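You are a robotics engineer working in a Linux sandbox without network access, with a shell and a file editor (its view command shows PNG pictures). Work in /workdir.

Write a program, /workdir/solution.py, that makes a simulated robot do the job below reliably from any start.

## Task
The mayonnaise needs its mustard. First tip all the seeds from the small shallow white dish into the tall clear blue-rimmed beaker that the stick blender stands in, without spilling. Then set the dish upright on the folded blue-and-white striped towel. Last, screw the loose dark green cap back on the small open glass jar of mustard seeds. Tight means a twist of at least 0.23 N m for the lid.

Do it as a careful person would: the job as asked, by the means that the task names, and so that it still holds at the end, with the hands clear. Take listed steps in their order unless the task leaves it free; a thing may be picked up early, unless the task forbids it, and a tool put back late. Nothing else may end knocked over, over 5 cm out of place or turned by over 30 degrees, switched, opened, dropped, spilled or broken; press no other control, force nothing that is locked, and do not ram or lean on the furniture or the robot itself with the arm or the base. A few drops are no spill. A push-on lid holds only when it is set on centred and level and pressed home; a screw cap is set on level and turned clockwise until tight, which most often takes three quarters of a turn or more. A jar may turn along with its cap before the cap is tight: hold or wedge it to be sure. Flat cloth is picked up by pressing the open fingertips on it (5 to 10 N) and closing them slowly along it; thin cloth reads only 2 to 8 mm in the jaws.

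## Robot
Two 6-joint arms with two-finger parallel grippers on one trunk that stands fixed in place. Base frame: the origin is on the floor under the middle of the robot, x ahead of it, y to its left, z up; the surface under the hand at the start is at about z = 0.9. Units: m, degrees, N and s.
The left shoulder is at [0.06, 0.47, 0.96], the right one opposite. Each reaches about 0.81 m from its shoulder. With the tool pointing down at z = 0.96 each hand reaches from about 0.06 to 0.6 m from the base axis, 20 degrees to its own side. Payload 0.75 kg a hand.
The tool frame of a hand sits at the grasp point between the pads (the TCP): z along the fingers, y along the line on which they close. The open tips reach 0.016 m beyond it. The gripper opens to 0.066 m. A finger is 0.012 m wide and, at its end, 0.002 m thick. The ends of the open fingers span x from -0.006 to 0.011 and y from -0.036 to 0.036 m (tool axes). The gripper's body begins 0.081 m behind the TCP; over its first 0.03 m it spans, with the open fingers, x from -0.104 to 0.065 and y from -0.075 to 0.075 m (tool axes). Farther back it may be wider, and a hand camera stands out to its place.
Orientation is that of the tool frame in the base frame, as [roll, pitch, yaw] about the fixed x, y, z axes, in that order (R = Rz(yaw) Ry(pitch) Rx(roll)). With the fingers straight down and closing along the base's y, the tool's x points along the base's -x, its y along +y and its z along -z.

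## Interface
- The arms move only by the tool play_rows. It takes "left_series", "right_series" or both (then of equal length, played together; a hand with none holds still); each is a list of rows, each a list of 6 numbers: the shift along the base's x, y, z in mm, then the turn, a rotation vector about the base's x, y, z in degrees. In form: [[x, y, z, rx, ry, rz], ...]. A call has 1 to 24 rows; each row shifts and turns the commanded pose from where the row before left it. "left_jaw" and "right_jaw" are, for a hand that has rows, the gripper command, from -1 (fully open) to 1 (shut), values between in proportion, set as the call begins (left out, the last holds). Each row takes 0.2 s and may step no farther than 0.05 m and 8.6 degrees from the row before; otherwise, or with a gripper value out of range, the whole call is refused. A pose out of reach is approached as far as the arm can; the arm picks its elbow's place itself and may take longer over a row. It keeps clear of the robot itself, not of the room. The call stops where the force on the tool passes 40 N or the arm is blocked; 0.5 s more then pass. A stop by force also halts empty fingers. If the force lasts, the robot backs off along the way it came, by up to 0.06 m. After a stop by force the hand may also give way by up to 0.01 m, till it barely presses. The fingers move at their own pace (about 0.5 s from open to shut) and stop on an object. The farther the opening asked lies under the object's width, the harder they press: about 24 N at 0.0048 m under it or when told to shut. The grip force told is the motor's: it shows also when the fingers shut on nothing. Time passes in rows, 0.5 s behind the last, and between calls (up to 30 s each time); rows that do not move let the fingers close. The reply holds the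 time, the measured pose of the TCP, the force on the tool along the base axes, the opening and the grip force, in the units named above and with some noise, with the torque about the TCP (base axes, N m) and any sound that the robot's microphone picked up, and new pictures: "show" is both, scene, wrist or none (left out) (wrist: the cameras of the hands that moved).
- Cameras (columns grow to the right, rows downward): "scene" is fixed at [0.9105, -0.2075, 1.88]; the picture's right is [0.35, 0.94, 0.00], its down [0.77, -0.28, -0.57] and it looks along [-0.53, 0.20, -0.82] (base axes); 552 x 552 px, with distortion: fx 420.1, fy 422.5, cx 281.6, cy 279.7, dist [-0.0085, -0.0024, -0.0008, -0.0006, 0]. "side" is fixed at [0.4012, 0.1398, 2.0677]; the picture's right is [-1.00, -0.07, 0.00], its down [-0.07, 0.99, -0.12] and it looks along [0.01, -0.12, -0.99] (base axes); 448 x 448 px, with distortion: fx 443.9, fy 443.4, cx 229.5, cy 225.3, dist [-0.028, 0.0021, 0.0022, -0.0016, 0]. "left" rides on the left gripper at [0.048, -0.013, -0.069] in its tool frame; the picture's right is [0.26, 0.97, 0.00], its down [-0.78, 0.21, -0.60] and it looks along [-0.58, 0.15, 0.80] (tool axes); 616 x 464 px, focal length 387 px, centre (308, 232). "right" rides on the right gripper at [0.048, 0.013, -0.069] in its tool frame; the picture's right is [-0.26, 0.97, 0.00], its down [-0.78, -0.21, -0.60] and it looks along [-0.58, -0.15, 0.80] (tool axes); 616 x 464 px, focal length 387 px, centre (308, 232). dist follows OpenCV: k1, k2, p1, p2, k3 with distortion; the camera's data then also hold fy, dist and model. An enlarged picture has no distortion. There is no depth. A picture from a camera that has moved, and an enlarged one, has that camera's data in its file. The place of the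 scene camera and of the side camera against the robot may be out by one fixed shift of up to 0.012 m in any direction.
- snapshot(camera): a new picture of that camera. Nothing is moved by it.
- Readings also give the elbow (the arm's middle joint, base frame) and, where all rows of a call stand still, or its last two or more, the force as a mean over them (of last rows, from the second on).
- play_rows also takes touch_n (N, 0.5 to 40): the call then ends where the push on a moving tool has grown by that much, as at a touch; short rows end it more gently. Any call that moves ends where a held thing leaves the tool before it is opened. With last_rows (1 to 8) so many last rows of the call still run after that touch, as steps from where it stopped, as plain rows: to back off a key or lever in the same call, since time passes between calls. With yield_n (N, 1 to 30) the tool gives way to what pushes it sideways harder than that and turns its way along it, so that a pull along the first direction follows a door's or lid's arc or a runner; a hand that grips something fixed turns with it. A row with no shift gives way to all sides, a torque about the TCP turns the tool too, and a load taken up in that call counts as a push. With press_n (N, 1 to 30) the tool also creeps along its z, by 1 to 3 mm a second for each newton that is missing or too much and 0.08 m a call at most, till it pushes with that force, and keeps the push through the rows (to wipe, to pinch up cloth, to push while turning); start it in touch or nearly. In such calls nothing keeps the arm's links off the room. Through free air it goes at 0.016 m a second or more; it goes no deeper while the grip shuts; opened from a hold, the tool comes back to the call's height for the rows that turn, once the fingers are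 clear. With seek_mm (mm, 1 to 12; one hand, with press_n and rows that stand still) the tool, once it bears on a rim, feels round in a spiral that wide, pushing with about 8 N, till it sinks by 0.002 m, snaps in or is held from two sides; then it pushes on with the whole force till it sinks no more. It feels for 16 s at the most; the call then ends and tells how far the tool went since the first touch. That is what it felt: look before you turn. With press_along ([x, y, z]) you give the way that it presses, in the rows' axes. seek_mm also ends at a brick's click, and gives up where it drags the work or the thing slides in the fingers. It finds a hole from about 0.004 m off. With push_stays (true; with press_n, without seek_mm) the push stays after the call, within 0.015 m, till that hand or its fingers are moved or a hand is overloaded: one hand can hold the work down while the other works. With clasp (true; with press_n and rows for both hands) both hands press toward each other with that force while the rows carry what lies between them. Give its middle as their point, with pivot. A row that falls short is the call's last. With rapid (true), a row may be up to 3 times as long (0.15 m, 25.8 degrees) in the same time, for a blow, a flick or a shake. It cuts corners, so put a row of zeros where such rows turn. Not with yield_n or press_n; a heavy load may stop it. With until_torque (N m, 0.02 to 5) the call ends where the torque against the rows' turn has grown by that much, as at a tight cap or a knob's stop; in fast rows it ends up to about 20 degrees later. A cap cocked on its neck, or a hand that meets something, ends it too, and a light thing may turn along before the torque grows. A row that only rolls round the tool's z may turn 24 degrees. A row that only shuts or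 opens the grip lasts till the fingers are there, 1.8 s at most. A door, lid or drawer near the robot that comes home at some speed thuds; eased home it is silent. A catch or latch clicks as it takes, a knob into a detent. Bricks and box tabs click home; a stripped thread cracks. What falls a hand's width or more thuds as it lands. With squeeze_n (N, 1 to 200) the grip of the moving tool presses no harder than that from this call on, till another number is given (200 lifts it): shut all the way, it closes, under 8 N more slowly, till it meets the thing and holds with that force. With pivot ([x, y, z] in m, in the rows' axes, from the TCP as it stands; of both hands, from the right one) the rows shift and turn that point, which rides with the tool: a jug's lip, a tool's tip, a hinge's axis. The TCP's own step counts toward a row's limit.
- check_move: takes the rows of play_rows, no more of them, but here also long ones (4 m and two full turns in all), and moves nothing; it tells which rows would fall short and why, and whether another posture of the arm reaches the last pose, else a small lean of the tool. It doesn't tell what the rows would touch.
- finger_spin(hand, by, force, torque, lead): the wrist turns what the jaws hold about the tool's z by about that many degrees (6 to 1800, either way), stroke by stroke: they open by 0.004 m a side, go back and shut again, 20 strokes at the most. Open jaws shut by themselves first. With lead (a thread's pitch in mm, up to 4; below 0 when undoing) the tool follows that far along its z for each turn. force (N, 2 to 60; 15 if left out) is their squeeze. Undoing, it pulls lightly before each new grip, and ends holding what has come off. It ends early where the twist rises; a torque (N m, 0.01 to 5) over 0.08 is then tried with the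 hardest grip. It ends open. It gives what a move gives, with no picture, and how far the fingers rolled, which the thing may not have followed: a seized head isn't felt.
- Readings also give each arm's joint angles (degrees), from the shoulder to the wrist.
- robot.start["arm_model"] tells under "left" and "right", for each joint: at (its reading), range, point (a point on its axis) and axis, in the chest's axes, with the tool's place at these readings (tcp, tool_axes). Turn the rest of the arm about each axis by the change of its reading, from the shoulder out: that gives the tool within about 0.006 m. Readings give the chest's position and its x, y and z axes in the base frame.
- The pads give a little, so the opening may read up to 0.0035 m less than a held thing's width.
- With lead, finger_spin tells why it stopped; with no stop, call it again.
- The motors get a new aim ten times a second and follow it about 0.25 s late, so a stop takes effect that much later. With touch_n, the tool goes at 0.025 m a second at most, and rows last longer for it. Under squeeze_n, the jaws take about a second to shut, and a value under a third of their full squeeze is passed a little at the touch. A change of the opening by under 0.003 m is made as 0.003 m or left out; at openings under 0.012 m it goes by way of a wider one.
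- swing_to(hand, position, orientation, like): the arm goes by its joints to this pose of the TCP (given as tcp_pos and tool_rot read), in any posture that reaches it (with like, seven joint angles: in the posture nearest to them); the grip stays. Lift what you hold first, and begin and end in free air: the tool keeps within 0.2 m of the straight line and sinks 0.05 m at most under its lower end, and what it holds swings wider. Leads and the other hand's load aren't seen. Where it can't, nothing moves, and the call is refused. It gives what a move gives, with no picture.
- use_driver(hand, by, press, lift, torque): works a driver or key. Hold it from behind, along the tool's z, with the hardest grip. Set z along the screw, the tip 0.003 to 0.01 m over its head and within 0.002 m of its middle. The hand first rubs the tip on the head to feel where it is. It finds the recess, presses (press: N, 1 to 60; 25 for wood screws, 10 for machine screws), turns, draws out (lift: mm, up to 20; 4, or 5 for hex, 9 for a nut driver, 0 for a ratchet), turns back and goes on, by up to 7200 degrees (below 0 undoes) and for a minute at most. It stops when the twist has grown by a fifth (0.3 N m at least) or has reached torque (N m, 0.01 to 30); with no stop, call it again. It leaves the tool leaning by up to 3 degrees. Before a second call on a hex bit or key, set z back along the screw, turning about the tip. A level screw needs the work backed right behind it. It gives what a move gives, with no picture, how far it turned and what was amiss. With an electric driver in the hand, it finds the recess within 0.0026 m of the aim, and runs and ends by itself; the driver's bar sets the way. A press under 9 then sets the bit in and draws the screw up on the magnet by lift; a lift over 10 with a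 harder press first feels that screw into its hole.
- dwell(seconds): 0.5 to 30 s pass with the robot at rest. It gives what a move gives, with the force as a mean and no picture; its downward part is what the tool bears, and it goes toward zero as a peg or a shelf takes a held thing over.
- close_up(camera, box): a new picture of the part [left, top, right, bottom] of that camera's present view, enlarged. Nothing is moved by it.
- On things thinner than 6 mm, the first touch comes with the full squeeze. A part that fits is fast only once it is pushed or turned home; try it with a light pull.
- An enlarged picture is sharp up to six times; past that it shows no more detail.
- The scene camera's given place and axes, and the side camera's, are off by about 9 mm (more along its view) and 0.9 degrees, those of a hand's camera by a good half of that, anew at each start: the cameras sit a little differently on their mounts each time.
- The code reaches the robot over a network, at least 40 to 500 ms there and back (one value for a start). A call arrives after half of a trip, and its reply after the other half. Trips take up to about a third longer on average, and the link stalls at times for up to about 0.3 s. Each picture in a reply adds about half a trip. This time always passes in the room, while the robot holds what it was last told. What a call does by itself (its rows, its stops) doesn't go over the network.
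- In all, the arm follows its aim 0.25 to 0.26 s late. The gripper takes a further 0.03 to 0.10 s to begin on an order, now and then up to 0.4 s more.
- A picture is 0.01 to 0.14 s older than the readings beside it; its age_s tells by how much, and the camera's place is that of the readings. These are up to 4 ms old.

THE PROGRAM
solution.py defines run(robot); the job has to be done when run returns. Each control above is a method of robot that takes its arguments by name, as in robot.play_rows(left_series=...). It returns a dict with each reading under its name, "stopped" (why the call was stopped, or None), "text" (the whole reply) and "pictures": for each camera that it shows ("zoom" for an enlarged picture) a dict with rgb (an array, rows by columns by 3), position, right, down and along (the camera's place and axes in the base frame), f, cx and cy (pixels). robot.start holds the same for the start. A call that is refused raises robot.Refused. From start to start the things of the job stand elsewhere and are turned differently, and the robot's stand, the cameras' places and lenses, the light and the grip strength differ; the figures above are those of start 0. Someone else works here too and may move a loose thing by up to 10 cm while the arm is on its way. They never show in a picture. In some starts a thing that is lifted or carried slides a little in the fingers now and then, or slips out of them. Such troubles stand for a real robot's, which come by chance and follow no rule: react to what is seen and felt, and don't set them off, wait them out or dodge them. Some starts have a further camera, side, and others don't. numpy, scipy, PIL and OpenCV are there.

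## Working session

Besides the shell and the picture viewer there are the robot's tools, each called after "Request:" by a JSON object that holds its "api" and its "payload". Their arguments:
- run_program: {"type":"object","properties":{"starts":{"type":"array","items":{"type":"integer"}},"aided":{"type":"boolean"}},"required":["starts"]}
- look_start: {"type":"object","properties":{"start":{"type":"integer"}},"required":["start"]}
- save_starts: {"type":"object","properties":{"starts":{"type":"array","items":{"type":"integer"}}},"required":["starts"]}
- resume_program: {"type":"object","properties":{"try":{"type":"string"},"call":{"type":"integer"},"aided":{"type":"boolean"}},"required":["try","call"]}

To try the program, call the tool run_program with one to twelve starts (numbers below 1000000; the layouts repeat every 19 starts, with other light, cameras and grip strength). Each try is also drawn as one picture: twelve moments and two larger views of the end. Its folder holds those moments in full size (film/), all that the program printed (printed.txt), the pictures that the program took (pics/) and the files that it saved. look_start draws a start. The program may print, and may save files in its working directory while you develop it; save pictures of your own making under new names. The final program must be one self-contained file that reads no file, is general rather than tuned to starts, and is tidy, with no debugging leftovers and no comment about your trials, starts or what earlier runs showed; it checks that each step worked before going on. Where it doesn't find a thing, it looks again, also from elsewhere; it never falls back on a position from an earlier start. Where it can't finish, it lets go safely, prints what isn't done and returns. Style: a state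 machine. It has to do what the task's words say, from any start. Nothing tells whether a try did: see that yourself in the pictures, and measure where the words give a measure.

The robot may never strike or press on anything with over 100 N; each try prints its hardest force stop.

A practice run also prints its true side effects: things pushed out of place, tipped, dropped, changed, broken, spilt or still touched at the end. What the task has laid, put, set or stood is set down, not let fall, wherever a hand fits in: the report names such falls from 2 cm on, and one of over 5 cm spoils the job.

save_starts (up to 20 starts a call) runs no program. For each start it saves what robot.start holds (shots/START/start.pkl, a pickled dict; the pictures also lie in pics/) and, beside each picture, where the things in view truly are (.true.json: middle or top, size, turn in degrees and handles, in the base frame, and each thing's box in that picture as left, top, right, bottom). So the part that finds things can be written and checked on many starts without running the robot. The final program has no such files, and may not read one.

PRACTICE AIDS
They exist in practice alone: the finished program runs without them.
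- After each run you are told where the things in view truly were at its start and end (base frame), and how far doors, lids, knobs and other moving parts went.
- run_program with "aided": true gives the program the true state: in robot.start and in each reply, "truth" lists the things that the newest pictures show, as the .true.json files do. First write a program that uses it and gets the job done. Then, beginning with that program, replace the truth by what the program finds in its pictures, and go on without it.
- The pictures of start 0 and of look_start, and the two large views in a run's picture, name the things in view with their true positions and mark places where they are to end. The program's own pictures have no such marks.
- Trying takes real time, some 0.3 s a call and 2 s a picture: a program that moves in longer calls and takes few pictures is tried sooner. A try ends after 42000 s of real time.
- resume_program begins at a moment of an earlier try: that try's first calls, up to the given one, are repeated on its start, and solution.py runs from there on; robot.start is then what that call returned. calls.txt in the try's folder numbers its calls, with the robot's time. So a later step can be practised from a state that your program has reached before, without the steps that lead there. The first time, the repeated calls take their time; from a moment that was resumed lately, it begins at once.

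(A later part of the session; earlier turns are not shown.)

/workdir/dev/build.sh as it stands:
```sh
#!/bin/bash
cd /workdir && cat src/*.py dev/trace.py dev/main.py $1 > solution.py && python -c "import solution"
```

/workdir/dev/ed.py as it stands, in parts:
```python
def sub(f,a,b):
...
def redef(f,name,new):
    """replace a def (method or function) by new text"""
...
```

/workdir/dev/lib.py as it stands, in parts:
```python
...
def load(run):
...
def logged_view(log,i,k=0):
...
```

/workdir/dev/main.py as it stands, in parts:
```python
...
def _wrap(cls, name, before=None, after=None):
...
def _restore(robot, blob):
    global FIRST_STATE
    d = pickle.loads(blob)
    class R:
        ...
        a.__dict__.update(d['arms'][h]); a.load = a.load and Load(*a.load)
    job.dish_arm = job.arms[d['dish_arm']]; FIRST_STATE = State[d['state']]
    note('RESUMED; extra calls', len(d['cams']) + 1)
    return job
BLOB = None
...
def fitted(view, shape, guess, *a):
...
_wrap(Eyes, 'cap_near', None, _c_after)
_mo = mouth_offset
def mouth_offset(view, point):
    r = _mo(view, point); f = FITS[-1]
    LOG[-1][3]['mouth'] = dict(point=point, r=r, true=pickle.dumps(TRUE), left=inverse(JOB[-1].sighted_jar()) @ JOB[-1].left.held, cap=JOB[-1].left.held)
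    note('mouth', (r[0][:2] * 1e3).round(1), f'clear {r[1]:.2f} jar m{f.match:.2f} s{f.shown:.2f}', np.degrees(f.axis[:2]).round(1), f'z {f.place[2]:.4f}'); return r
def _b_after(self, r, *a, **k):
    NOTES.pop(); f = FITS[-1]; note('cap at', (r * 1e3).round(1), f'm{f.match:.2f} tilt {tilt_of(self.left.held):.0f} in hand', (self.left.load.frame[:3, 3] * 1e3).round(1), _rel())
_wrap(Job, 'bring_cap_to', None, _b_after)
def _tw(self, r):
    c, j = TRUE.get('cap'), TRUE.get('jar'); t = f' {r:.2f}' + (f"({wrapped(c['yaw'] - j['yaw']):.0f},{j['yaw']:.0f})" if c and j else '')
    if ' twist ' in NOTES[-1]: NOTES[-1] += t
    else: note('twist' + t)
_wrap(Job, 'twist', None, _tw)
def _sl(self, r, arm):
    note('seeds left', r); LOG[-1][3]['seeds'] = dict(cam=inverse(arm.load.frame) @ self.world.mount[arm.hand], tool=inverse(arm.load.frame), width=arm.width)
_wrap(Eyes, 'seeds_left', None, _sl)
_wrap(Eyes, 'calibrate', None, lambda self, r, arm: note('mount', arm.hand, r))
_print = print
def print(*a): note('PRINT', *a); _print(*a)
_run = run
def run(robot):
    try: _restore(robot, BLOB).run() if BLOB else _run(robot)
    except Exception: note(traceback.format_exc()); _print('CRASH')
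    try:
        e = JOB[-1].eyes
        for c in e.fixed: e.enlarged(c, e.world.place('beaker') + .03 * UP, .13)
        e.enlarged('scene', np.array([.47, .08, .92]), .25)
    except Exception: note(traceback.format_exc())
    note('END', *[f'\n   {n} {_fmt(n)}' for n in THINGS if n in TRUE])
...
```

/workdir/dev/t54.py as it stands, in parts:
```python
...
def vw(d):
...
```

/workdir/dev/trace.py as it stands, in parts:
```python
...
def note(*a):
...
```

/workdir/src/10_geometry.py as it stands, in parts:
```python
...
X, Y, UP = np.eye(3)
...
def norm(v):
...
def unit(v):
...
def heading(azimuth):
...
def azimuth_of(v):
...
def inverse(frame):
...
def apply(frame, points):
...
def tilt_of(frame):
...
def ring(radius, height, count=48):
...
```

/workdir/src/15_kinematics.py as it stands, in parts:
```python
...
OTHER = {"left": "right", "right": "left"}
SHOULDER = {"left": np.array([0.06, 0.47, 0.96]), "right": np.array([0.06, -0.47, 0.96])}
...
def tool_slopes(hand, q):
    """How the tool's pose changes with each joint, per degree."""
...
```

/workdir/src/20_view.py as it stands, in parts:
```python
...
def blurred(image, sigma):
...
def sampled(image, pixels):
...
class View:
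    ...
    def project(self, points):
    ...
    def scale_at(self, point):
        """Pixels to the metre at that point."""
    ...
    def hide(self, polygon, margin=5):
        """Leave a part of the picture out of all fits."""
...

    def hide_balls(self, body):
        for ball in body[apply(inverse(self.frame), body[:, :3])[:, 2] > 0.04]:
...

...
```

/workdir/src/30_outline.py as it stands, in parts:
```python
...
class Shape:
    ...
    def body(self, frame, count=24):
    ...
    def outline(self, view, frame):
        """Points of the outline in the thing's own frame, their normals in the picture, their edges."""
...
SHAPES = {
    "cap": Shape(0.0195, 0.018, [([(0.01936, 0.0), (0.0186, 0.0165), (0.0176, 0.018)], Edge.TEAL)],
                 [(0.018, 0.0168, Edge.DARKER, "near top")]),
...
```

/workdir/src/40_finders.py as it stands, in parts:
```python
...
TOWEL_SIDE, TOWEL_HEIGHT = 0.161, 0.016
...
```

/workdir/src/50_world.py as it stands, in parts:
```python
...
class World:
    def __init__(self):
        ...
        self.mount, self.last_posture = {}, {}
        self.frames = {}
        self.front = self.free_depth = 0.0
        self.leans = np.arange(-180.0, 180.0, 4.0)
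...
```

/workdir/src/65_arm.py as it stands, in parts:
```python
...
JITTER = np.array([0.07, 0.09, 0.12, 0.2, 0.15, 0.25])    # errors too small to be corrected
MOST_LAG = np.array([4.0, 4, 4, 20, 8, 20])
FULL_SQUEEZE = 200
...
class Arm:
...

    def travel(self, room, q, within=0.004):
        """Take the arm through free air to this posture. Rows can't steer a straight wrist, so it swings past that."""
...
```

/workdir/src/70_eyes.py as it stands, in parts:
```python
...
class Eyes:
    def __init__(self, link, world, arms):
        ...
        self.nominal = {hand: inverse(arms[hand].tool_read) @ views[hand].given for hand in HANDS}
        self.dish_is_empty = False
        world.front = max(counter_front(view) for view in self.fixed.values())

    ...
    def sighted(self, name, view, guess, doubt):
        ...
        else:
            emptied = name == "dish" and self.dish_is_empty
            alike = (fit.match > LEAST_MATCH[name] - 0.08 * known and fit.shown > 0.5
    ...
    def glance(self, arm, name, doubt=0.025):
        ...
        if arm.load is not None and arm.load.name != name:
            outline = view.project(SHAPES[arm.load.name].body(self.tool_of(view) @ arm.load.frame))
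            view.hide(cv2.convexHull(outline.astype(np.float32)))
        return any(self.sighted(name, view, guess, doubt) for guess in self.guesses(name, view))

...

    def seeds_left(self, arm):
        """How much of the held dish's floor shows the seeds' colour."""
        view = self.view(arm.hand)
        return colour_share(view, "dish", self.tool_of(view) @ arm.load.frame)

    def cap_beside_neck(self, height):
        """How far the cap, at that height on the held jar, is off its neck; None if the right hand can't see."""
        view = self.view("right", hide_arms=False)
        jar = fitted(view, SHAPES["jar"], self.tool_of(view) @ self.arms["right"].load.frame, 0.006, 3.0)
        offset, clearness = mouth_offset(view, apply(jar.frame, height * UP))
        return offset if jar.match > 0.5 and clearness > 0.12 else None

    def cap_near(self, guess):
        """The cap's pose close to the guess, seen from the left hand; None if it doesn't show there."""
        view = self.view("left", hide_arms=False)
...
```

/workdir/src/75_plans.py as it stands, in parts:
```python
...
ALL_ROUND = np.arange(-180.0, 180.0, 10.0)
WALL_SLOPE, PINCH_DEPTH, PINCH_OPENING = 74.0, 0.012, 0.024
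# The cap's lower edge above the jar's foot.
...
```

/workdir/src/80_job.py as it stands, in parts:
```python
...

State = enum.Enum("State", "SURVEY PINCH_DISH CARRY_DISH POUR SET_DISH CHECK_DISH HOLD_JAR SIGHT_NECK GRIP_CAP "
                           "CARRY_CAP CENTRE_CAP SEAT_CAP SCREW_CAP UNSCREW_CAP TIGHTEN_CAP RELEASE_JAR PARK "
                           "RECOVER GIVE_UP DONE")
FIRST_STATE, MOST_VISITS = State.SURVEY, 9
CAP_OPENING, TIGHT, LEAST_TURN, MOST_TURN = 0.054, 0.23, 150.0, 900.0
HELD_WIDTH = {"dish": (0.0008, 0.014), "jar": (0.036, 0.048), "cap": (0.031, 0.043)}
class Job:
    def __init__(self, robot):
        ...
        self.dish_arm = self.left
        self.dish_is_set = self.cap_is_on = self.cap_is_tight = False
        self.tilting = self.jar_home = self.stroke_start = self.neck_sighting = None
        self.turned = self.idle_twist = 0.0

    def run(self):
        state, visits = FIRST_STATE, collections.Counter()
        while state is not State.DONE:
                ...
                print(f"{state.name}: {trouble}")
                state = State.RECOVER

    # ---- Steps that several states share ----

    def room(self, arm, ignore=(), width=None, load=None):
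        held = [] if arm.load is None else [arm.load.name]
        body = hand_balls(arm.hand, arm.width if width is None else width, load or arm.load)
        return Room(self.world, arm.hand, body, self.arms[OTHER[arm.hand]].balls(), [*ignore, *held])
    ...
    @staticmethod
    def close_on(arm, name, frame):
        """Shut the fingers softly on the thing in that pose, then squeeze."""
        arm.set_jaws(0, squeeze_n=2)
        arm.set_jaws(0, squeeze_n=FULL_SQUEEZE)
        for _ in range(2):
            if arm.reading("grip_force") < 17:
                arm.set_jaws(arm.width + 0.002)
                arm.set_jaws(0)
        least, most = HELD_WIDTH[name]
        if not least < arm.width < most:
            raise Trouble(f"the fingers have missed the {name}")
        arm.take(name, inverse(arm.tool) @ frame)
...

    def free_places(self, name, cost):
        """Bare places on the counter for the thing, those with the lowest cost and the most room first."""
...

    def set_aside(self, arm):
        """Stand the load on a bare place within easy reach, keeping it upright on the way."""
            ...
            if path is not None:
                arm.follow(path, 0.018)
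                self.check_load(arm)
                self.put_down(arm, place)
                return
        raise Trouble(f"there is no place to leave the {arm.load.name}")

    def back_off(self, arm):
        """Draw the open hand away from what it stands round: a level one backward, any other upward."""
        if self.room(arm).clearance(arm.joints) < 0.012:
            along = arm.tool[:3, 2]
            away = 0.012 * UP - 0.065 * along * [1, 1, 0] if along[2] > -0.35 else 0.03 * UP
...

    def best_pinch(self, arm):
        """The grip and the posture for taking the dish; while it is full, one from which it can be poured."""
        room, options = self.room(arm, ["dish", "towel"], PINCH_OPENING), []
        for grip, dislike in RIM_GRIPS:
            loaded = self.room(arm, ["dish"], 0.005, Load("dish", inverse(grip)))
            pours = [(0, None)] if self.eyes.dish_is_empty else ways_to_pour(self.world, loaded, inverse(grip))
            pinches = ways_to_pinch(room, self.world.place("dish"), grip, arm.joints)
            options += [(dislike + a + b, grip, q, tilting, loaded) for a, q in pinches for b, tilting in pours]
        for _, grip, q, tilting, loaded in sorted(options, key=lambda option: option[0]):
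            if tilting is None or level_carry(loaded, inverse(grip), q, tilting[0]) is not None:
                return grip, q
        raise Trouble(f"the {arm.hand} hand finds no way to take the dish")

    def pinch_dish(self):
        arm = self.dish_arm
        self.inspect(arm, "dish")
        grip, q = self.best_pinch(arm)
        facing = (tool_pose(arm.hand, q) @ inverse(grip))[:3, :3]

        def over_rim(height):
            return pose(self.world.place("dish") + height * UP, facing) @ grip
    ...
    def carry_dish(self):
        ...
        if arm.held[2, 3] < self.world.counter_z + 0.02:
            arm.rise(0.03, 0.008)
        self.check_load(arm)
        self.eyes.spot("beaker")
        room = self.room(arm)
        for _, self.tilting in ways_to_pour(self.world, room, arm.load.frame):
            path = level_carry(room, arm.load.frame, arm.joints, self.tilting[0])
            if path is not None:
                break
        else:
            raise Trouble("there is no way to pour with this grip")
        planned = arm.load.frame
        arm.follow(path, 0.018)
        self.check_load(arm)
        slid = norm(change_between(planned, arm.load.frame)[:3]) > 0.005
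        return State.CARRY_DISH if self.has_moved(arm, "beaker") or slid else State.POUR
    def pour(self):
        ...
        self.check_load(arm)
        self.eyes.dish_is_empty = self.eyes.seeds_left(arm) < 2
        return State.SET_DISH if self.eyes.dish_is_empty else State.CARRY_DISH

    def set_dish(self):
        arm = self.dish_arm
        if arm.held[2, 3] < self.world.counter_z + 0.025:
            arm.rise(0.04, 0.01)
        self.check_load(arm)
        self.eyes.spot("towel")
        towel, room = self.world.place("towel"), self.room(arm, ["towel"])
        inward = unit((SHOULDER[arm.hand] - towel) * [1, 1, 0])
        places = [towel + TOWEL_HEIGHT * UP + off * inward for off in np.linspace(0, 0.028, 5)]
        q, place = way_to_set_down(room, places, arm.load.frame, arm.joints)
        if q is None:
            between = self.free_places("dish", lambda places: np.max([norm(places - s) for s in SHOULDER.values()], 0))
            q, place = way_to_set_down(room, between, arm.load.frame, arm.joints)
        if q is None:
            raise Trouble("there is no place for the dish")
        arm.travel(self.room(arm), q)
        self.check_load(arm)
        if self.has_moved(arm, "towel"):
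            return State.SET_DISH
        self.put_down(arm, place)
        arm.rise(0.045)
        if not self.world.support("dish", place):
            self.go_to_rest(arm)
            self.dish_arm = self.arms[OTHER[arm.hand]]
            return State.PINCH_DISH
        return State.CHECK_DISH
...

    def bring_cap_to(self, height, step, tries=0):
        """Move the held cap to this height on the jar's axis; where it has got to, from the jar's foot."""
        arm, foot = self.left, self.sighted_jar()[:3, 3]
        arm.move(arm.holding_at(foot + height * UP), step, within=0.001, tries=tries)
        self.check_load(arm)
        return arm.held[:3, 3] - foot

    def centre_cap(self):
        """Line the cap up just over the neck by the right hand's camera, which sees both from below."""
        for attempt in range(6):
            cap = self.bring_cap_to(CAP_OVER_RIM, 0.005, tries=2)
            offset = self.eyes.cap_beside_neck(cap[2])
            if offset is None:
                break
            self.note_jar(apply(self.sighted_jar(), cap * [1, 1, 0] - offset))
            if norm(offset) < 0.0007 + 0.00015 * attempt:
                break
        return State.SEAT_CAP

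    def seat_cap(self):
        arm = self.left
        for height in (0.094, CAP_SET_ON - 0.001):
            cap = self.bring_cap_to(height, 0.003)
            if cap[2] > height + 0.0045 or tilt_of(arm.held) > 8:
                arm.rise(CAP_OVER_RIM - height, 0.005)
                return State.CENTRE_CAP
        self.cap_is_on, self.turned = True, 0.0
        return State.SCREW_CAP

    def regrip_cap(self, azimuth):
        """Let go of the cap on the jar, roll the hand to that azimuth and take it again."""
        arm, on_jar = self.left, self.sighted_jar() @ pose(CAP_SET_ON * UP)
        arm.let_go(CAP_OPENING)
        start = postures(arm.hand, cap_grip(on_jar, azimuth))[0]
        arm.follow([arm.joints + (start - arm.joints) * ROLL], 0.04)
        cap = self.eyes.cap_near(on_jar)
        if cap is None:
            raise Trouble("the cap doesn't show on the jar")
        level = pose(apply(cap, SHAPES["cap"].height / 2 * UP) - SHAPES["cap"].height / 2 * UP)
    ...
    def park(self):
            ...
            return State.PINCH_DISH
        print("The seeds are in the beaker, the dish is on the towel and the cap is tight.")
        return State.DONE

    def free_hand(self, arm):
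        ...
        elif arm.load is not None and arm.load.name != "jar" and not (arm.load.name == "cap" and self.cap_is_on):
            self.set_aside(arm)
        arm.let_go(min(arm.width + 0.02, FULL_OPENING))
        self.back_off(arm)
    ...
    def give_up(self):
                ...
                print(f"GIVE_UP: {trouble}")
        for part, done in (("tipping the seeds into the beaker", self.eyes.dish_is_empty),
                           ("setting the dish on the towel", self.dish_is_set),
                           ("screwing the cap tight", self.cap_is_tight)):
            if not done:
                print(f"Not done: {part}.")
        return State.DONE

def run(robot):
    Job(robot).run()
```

View /workdir/dev/m.png

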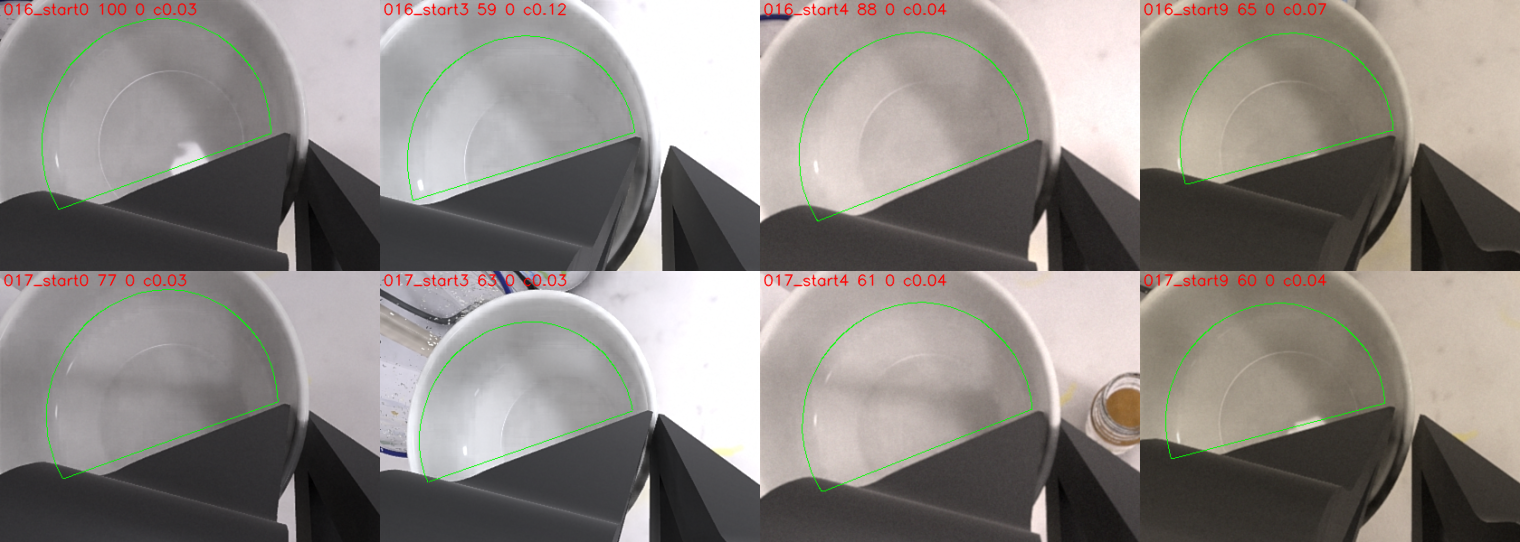

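```bash
cd /workdir && cat > dev/p1.py <<'E'
exec(open('dev/ed.py').read())
redef('40','mouth_offset','''
def mouth_offset(view, point):
    """How far beside the point the cap's mouth lies, seen from below, and how clearly its rim shows."""
    span = np.linspace(-0.007, 0.007, 71)
    offsets = np.stack(np.meshgrid(span, span, [0.0]), -1).reshape(-1, 1, 3)
    toward_eye = azimuth_of(view.frame[:3, 3] - point)

    def contrast(image, on_rim, beside, arc):
        rim, other = (view.project(point + offsets + radius * heading(toward_eye + arc)) for radius in (on_rim, beside))
        return ((sampled(image, rim) - sampled(image, other)) * sampled(view.free, other)).mean(1)

    lighter_than_liner = contrast(ramp(blurred(view.colour[..., 1], 1), 0.08, 0.3), 0.0176, 0.0168, np.r_[-60:61:3])
    greener_than_room = contrast(ramp(blurred(view.teal, 1), 0.01, 0.05), 0.0189, 0.0199, np.r_[-115:-80:2, 81:116:2])
    score = 0.75 * lighter_than_liner + 0.5 * greener_than_room
    return offsets[score.argmax(), 0], score.max()


def seed_count(view, dish):
    """About how many seeds show as dark specks in the dish."""
    inside = np.zeros_like(view.free)
    floor = view.project(apply(dish, np.vstack([ring(0.022, 0.006), ring(0.03, 0.014)])))
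    cv2.fillConvexPoly(inside, cv2.convexHull(floor.astype(np.int32)), 1.0)
    seed = 0.0017 * view.scale_at(dish[:3, 3])
    grey = blurred(view.grey, 1.0)
    without_specks = cv2.morphologyEx(grey, cv2.MORPH_CLOSE, np.ones((int(3.5 * seed),) * 2))
    return np.sum((grey < 0.75 * without_specks) * inside * view.free) / seed ** 2
''')
redef('70','seeds_left','''
    def seeds_left(self, arm):
        view = self.view(arm.hand, hide_arms=False)
        return seed_count(view, self.tool_of(view) @ arm.load.frame)
''')
redef('70','cap_beside_neck','''
    def cap_beside_neck(self, height):
        """How far the cap, at that height on the held jar, is off its neck; None if the right hand can't see."""
        view = self.view("right", hide_arms=False)
        jar = fitted(view, SHAPES["jar"], self.tool_of(view) @ self.arms["right"].load.frame, 0.006, 3.0)
        view.hide_hull(apply(jar.frame, SHAPES["jar"].parts[1][0]), 3)
        offset, clearness = mouth_offset(view, apply(jar.frame, height * UP))
        return offset if jar.match > 0.5 and clearness > 0.36 else None
''')
sub('70','''            outline = view.project(SHAPES[arm.load.name].body(self.tool_of(view) @ arm.load.frame))
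            view.hide(cv2.convexHull(outline.astype(np.float32)))
''','''            view.hide_hull(SHAPES[arm.load.name].body(self.tool_of(view) @ arm.load.frame))
''')
sub('20','''    def hide_balls(self''','''    def hide_hull(self, points, margin=5):
        self.hide(cv2.convexHull(self.project(points).astype(np.float32)), margin)

    def hide_balls(self''')
sub('65','MOST_LAG = np.array([4.0, 4, 4, 20, 8, 20])','MOST_LAG = np.array([6.0, 10, 12, 25, 12, 25])')
sub('65','''    def travel(self''','''    def stir(self, radius):
        """Take the hanging tool once round a small circle, by the waist and the wrist so that it keeps bearing down."""
        joints = np.eye(6)[[0, 4]]
        circle = np.vstack([radius * heading(np.arange(0, 361, 30)), np.zeros(3)])
        turns = np.linalg.solve(tool_slopes(self.hand, self.joints)[:2] @ joints.T, circle[:, :2].T)
        self.follow(self.joints + turns.T @ joints, radius / 2)

    def travel(self''')
sub('75','74.0, 0.012, 0.024','74.0, 0.0165, 0.024')
redef('80','close_on','''
    def close_on(arm, name, frame):
        """Shut the fingers softly, which centres the thing in that pose between them, then grip it hard."""
        arm.set_jaws(0, squeeze_n=2)
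        arm.set_jaws(arm.width + 0.002, squeeze_n=FULL_SQUEEZE)
        arm.set_jaws(0)
        least, most = HELD_WIDTH[name]
        if not least < arm.width < most:
            raise Trouble(f"the fingers have missed the {name}")
        arm.take(name, inverse(arm.tool) @ frame)
''')
redef('80','best_pinch','''
    def best_pinch(self, arm):
        """The grip and the posture for taking the dish, if there are any; by choice such that it can be poured."""
        room, options = self.room(arm, ["dish", "towel"], PINCH_OPENING), []
        for grip, dislike in RIM_GRIPS:
            loaded, pours = self.room(arm, ["dish"], 0.005, Load("dish", inverse(grip))), [(100, None)]
            if arm is self.left and not self.world.poured:
                pours += ways_to_pour(self.world, loaded, inverse(grip))
            pinches = ways_to_pinch(room, self.world.place("dish"), grip, arm.joints)
            options += [(dislike + a + b, grip, q, tilting, loaded) for a, q in pinches for b, tilting in pours]
        for _, grip, q, tilting, loaded in sorted(options, key=lambda option: option[0]):
            if tilting is None or level_carry(loaded, inverse(grip), q, tilting[0]) is not None:
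                return grip, q
        return None, None

    def change_hands(self):
        self.go_to_rest(self.dish_arm)
        self.dish_arm = self.arms[OTHER[self.dish_arm.hand]]
        return State.PINCH_DISH
''')
sub('80','''        grip, q = self.best_pinch(arm)
''','''        grip, q = self.best_pinch(arm)
        if grip is None:
            return self.change_hands()
''')
sub('80','''        self.check_load(arm)
        return State.SET_DISH if self.eyes.dish_is_empty else State.CARRY_DISH

    def carry_dish(self):
        arm = self.left
        if arm.held[2, 3] < self.world.counter_z + 0.02:
            arm.rise(0.03, 0.008)
        self.check_load(arm)
''','''        arm.rise(0.03, 0.008)
        self.check_pinch(arm)
        if self.world.poured:
            return State.SET_DISH
        return State.CARRY_DISH if arm is self.left else State.PASS_DISH

    def check_pinch(self, arm):
        self.check_load(arm)
        if pinch_depth(arm.load.frame) < LEAST_PINCH_DEPTH:
            raise Trouble("the dish has slid to the fingertips")

    def carry_dish(self):
        arm = self.left
''')
sub('80','''        arm.follow(path, 0.018)
        self.check_load(arm)
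        slid''','''        arm.follow(path, 0.018)
        self.check_pinch(arm)
        slid''')
sub('80','''        self.eyes.dish_is_empty = self.eyes.seeds_left(arm) < 2
        return State.SET_DISH if self.eyes.dish_is_empty else State.CARRY_DISH
''','''        self.pours += 1
        self.dish_is_empty = self.eyes.seeds_left(arm) < 1
        self.world.poured = self.dish_is_empty or self.pours == MOST_POURS
        return State.SET_DISH if self.world.poured else State.CARRY_DISH
''')
redef('80','set_dish','''
    def set_dish(self):
        arm = self.dish_arm
        self.eyes.spot("towel")
        towel = self.world.place("towel")
        inward = unit((SHOULDER[arm.hand] - towel) * [1, 1, 0])
        places = [towel + TOWEL_HEIGHT * UP + off * inward for off in np.linspace(0, 0.028, 5)]
        q, place = way_to_set_down(self.room(arm, ["towel"]), places, arm.load.frame, arm.joints)
        if q is None:
            return State.PASS_DISH
        arm.travel(self.room(arm), q)
        self.check_load(arm)
        if self.has_moved(arm, "towel"):
            return State.SET_DISH
        self.put_down(arm, place)
        arm.rise(0.045)
        return State.CHECK_DISH

    def pass_dish(self):
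        """Leave the dish where the other hand can take it."""
        arm = self.dish_arm
        self.set_aside(arm, lambda places: np.max([norm(places - shoulder) for shoulder in SHOULDER.values()], axis=0))
        arm.rise(0.045)
        return self.change_hands()
''')
redef('80','free_places','')
redef('80','set_aside','''
    def set_aside(self, arm, dislike):
        """Stand the load on a bare place with room round it and a low dislike, keeping it upright on the way."""
        room, in_hand = self.room(arm), arm.load.frame
        places = np.array([(x, y, self.world.counter_z) for x, y in PLAN[::10, ::10].reshape(-1, 2)])
        gaps = self.world.gaps_round(arm.load.name, places)
        for i in ranked(np.where(gaps > 0.012, dislike(places) - 2 * np.minimum(gaps, 0.05), np.inf), 40):
            q, place = way_to_set_down(room, [places[i]], in_hand, arm.joints)
            if q is None:
                continue
            path = level_carry(room, in_hand, arm.joints, q)
            if path is not None:
                arm.follow(path, 0.018)
            elif self.world.poured:
                arm.travel(room, q)
            else:
                continue
            self.check_load(arm)
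            self.put_down(arm, place)
            return
        raise Trouble(f"there is no place to leave the {arm.load.name}")
''')
sub('80','''            self.set_aside(arm)
''','''            handy = SHOULDER[arm.hand] + 0.36 * X
            self.set_aside(arm, lambda places: norm(places - handy) + 0.7 * norm(places - arm.held[:3, 3]))
''')
redef('80','bring_cap_to','''
    def bring_cap_to(self, height, step, tries=0):
        """Move the held cap to this height on the jar's axis."""
        self.left.move(self.left.holding_at(apply(self.sighted_jar(), height * UP)), step, within=0.001, tries=tries)

    def cap_over_jar(self):
        """Where the held cap is, from the jar's foot."""
        self.check_load(self.left)
        return self.left.held[:3, 3] - self.sighted_jar()[:3, 3]
''')
redef('80','centre_cap','''
    def centre_cap(self):
        """Line the cap up just over the neck by the right hand's camera, which sees both from below."""
        for attempt in range(4):
            self.bring_cap_to(CAP_OVER_RIM, 0.005, tries=2)
            cap = self.cap_over_jar()
            offset = self.eyes.cap_beside_neck(cap[2])
            if offset is not None:
                self.note_jar(apply(self.sighted_jar(), cap * [1, 1, 0] - offset))
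                if norm(offset) < 0.0008 + 0.0002 * attempt:
                    break
        return State.SEAT_CAP
''')
redef('80','seat_cap','''
    def seat_cap(self):
        """Lower the cap over the neck. Where it bears on the rim instead, stir it until it drops."""
        arm = self.left
        for height, limit in ((0.094, 0.0975), (CAP_SET_ON - 0.001, 0.0945)):
            self.bring_cap_to(height, 0.003)
            cap = self.cap_over_jar()
            for radius in (0.0017, 0.0032):
                if cap[2] > limit:
                    arm.stir(radius)
                    cap = self.cap_over_jar()
            if cap[2] > limit or tilt_of(arm.held) > 8:
                self.note_jar(apply(self.sighted_jar(), np.clip(cap[2] - CAP_ON_RIM, -0.002, 0.002) * UP))
                arm.rise(CAP_OVER_RIM - height, 0.005)
                return State.CENTRE_CAP
            self.note_jar(apply(self.sighted_jar(), cap * [1, 1, 0]))
        self.cap_is_on, self.turned = True, 0.0
        return State.SCREW_CAP
''')
sub('80','''"SURVEY PINCH_DISH CARRY_DISH POUR SET_DISH CHECK_DISH HOLD_JAR SIGHT_NECK GRIP_CAP "
                           "CARRY_CAP CENTRE_CAP SEAT_CAP SCREW_CAP UNSCREW_CAP TIGHTEN_CAP RELEASE_JAR PARK "
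                           "RECOVER GIVE_UP DONE")
FIRST_STATE, MOST_VISITS = State.SURVEY, 9
''','''"SURVEY PINCH_DISH CARRY_DISH POUR SET_DISH PASS_DISH CHECK_DISH HOLD_JAR SIGHT_NECK "
                           "GRIP_CAP CARRY_CAP CENTRE_CAP SEAT_CAP SCREW_CAP UNSCREW_CAP TIGHTEN_CAP RELEASE_JAR "
                           "PARK RECOVER GIVE_UP DONE")
MOST_VISITS, MOST_POURS = 14, 3
LEAST_PINCH_DEPTH = 0.006
''')
sub('80','''    def run(self):
        state, visits = FIRST_STATE, collections.Counter()''','''    def run(self, state):
        visits = collections.Counter()''')
sub('80','Job(robot).run()','Job(robot).run(State.SURVEY)')
sub('80','self.dish_is_set = self.cap_is_on = self.cap_is_tight = False','self.dish_is_empty = self.dish_is_set = self.cap_is_on = self.cap_is_tight = False')
sub('80','self.turned = self.idle_twist = 0.0','self.pours, self.turned, self.idle_twist = 0, 0.0, 0.0')
sub('80','''        print("The seeds are in the beaker, the dish is on the towel and the cap is tight.")
        return State.DONE''','''        return State.DONE''')
sub('80','''        for part, done in (("tipping the seeds into the beaker", self.eyes.dish_is_empty),
                           ("setting the dish on the towel", self.dish_is_set),
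                           ("screwing the cap tight", self.cap_is_tight)):
            if not done:
                print(f"Not done: {part}.")
''','')
sub('80','''                state = State.RECOVER

''','''                state = State.RECOVER
        for part, done in (("tipping all the seeds into the beaker", self.dish_is_empty),
                           ("setting the dish on the towel", self.dish_is_set),
                           ("screwing the cap tight", self.cap_is_tight)):
            print(f"{'Done' if done else 'Not done'}: {part}.")

''')
sub('70','        self.dish_is_empty = False\n','')
sub('70','name == "dish" and self.dish_is_empty','name == "dish" and world.poured')
sub('50','        self.frames = {}\n','        self.frames, self.poured = {}, False\n')
sub('dev/main.py','    global FIRST_STATE\n','')
sub('dev/main.py',"FIRST_STATE = State[d['state']]","job.first = State[d['state']]")
sub('dev/main.py',"_restore(robot, BLOB).run() if","(lambda j: j.run(j.__dict__.pop('first')))(_restore(robot, BLOB)) if")
sub('dev/main.py',"_wrap(Job, 'bring_cap_to', None, _b_after)","_wrap(Job, 'cap_over_jar', None, _b_after)\n_wrap(Arm, 'stir', lambda self, r: note('stir', r * 1e3))")
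E
python dev/p1.py && grep -n "dish_is_empty\|free_places" src/*.py; time python dev/t29.py 2>&1 | tail -40 | cut -c1-200
```

```text
src/80_job.py:21:        self.dish_is_empty = self.dish_is_set = self.cap_is_on = self.cap_is_tight = False
src/80_job.py:36:        for part, done in (("tipping all the seeds into the beaker", self.dish_is_empty),
src/80_job.py:245:        self.dish_is_empty = self.eyes.seeds_left(arm) < 1
src/80_job.py:246:        self.world.poured = self.dish_is_empty or self.pours == MOST_POURS
0 n0 grip 1 pick 1.5 pour 2.3 [ 85. -42.  60. -64.] [  68.  -29.   71. -102.] [  65. -112.   81. -154.] towel off 0.14 0.6
1 n0 grip 1 pick 1.5 pour 2.3 [ 99. -44.  48. -70.] [  68.  -29.   71. -102.] [  65. -112.   81. -154.] towel off 0.04 0.6
2 n0 grip 1 pick 1.4 pour 2.1 [ 92. -43.  58. -61.] [  80.   -1.   55. -153.] [  65. -111.   86. -155.] towel off 0.02 0.7
3 n0 grip 1 pick 1.5 pour 2.1 [ 86. -42.  59. -64.] [  80.   -1.   55. -153.] [  65. -111.   86. -155.] towel off 0.00 0.7
4 n0 grip 1 pick 1.5 pour 2.3 [ 91. -35.  37. -97.] [  68.  -29.   71. -102.] [  65. -112.   81. -154.] towel off 0.10 0.6
5 n0 grip 1 pick 1.4 pour 2.1 [ 84. -42.  62. -62.] [  80.   -1.   55. -153.] [  65. -111.   86. -155.] towel off 0.04 0.7
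6 n72 grip 1 pick 3.0 pour 2.1 [ 89. -42.  65. -55.] [  80.   -1.   55. -153.] [  65. -111.   86. -155.] towel off 0.05 1.0
7 n0 grip 1 pick 1.5 pour 2.3 [ 91. -43.  54. -67.] [  68.  -29.   71. -102.] [  65. -112.   81. -154.] towel off 0.04 0.6
8 n0 grip 1 pick 1.5 pour 2.3 [ 80. -41.  61. -66.] [  68.  -29.   71. -102.] [  65. -112.   81. -154.] towel off 0.00 0.6
9 n0 grip 1 pick 1.4 pour 2.1 [ 91. -43.  57. -64.] [  80.   -1.   55. -153.] [  65. -111.   86. -155.] towel off 0.00 0.7
10 n0 grip 1 pick 1.5 pour 2.3 [ 88. -42.  58. -64.] [  68.  -29.   71. -102.] [  65. -112.   81. -154.] towel off 0.04 0.5
11 n0 grip 1 pick 1.4 pour 2.1 [ 86. -42.  60. -64.] [  80.   -1.   55. -153.] [  65. -111.   86. -155.] towel off 0.06 0.7
12 n0 grip 1 pick 1.5 pour 2.3 [ 86. -42.  59. -64.] [  68.  -29.   71. -102.] [  65. -112.   81. -154.] towel off 0.03 0.6
13 n0 grip 1 pick 1.5 pour 2.3 [104. -39.  34. -90.] [  68.  -29.   71. -102.] [  65. -112.   81. -154.] towel off 0.08 0.6
14 n0 grip 1 pick 1.5 pour 2.3 [ 79. -41.  62. -67.] [  68.  -29.   71. -102.] [  65. -112.   81. -154.] towel off 0.08 0.6
15 n0 grip 1 pick 1.5 pour 2.1 [106. -46.  50. -63.] [  80.   -1.   55. -153.] [  65. -111.   86. -155.] towel off 0.00 0.7
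16 n0 grip 1 pick 1.5 pour 2.3 [ 76. -41.  62. -68.] [  68.  -29.   71. -102.] [  65. -112.   81. -154.] towel off 0.00 0.6
17 n0 grip 1 pick 1.4 pour 2.1 [106. -45.  57. -54.] [  80.   -1.   55. -153.] [  65. -111.   86. -155.] towel off 0.00 0.7
18 n0 grip 1 pick 1.7 pour 2.1 [ 91. -43.  58. -63.] [  80.   -1.   55. -153.] [  65. -111.   86. -155.] towel off 0.00 0.7
real	0m48.935s
user	0m47.905s
sys	0m1.128s
```

```bash
cd /workdir && cat > dev/t57.py <<'E'
exec(open('/workdir/dev/t54.py').read())
S=[]
for d in D:
    v=vw(d); J=d['fits'][0][4]; v.hide_hull(apply(J,SHAPES['jar'].parts[1][0]),3)
    T=d['T']; tr=((np.array(T['cap']['centre'])-T['jar']['centre'])*1e3).round(1)+[0,0,41]
    if d['run']=='016_start3': continue
    o,b=mouth_offset(v,d['m']['point']); S.append((round(float(b),2),round(float(norm(o[:2]*1e3-tr[:2])),1)))
print(sorted(S))
log=load('017_start4')
for i in (45,47,51):
    v,_=logged_view(log,i); print(seed_count(v,log[i][3]['fits'][0][4]))
E
python dev/t57.py 2>&1 | tail; dev/build.sh && echo built
```

```text
[(0.02, 18.0), (0.02, 20.1), (0.02, 21.4), (0.02, 21.4), (0.02, 21.9), (0.02, 21.9), (0.03, 13.7), (0.06, 11.1), (0.08, 12.8), (0.09, 5.8), (0.09, 6.7), (0.09, 7.1), (0.1, 5.9), (0.11, 7.2), (0.12, 5.1), (0.23, 3.4), (0.29, 4.0), (0.29, 4.9), (0.49, 0.2), (0.49, 0.6), (0.51, 1.4), (0.52, 0.6), (0.52, 0.8), (0.52, 1.3), (0.54, 0.6), (0.55, 1.7), (0.56, 0.4), (0.56, 0.6), (0.56, 1.3), (0.57, 0.2), (0.57, 0.8), (0.58, 0.6), (0.59, 0.3), (0.59, 0.7), (0.59, 0.8), (0.59, 0.9), (0.59, 1.2), (0.59, 1.2), (0.59, 2.3), (0.6, 0.6), (0.6, 0.9), (0.6, 1.1), (0.61, 0.6), (0.62, 0.8), (0.62, 1.0), (0.63, 0.4), (0.63, 1.0), (0.63, 1.0), (0.63, 1.3), (0.64, 2.3), (0.65, 0.7), (0.65, 1.3), (0.66, 0.8), (0.66, 1.0), (0.73, 0.6)]
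177.24233757814565
170.9512435896488
174.96170734058987
built
```

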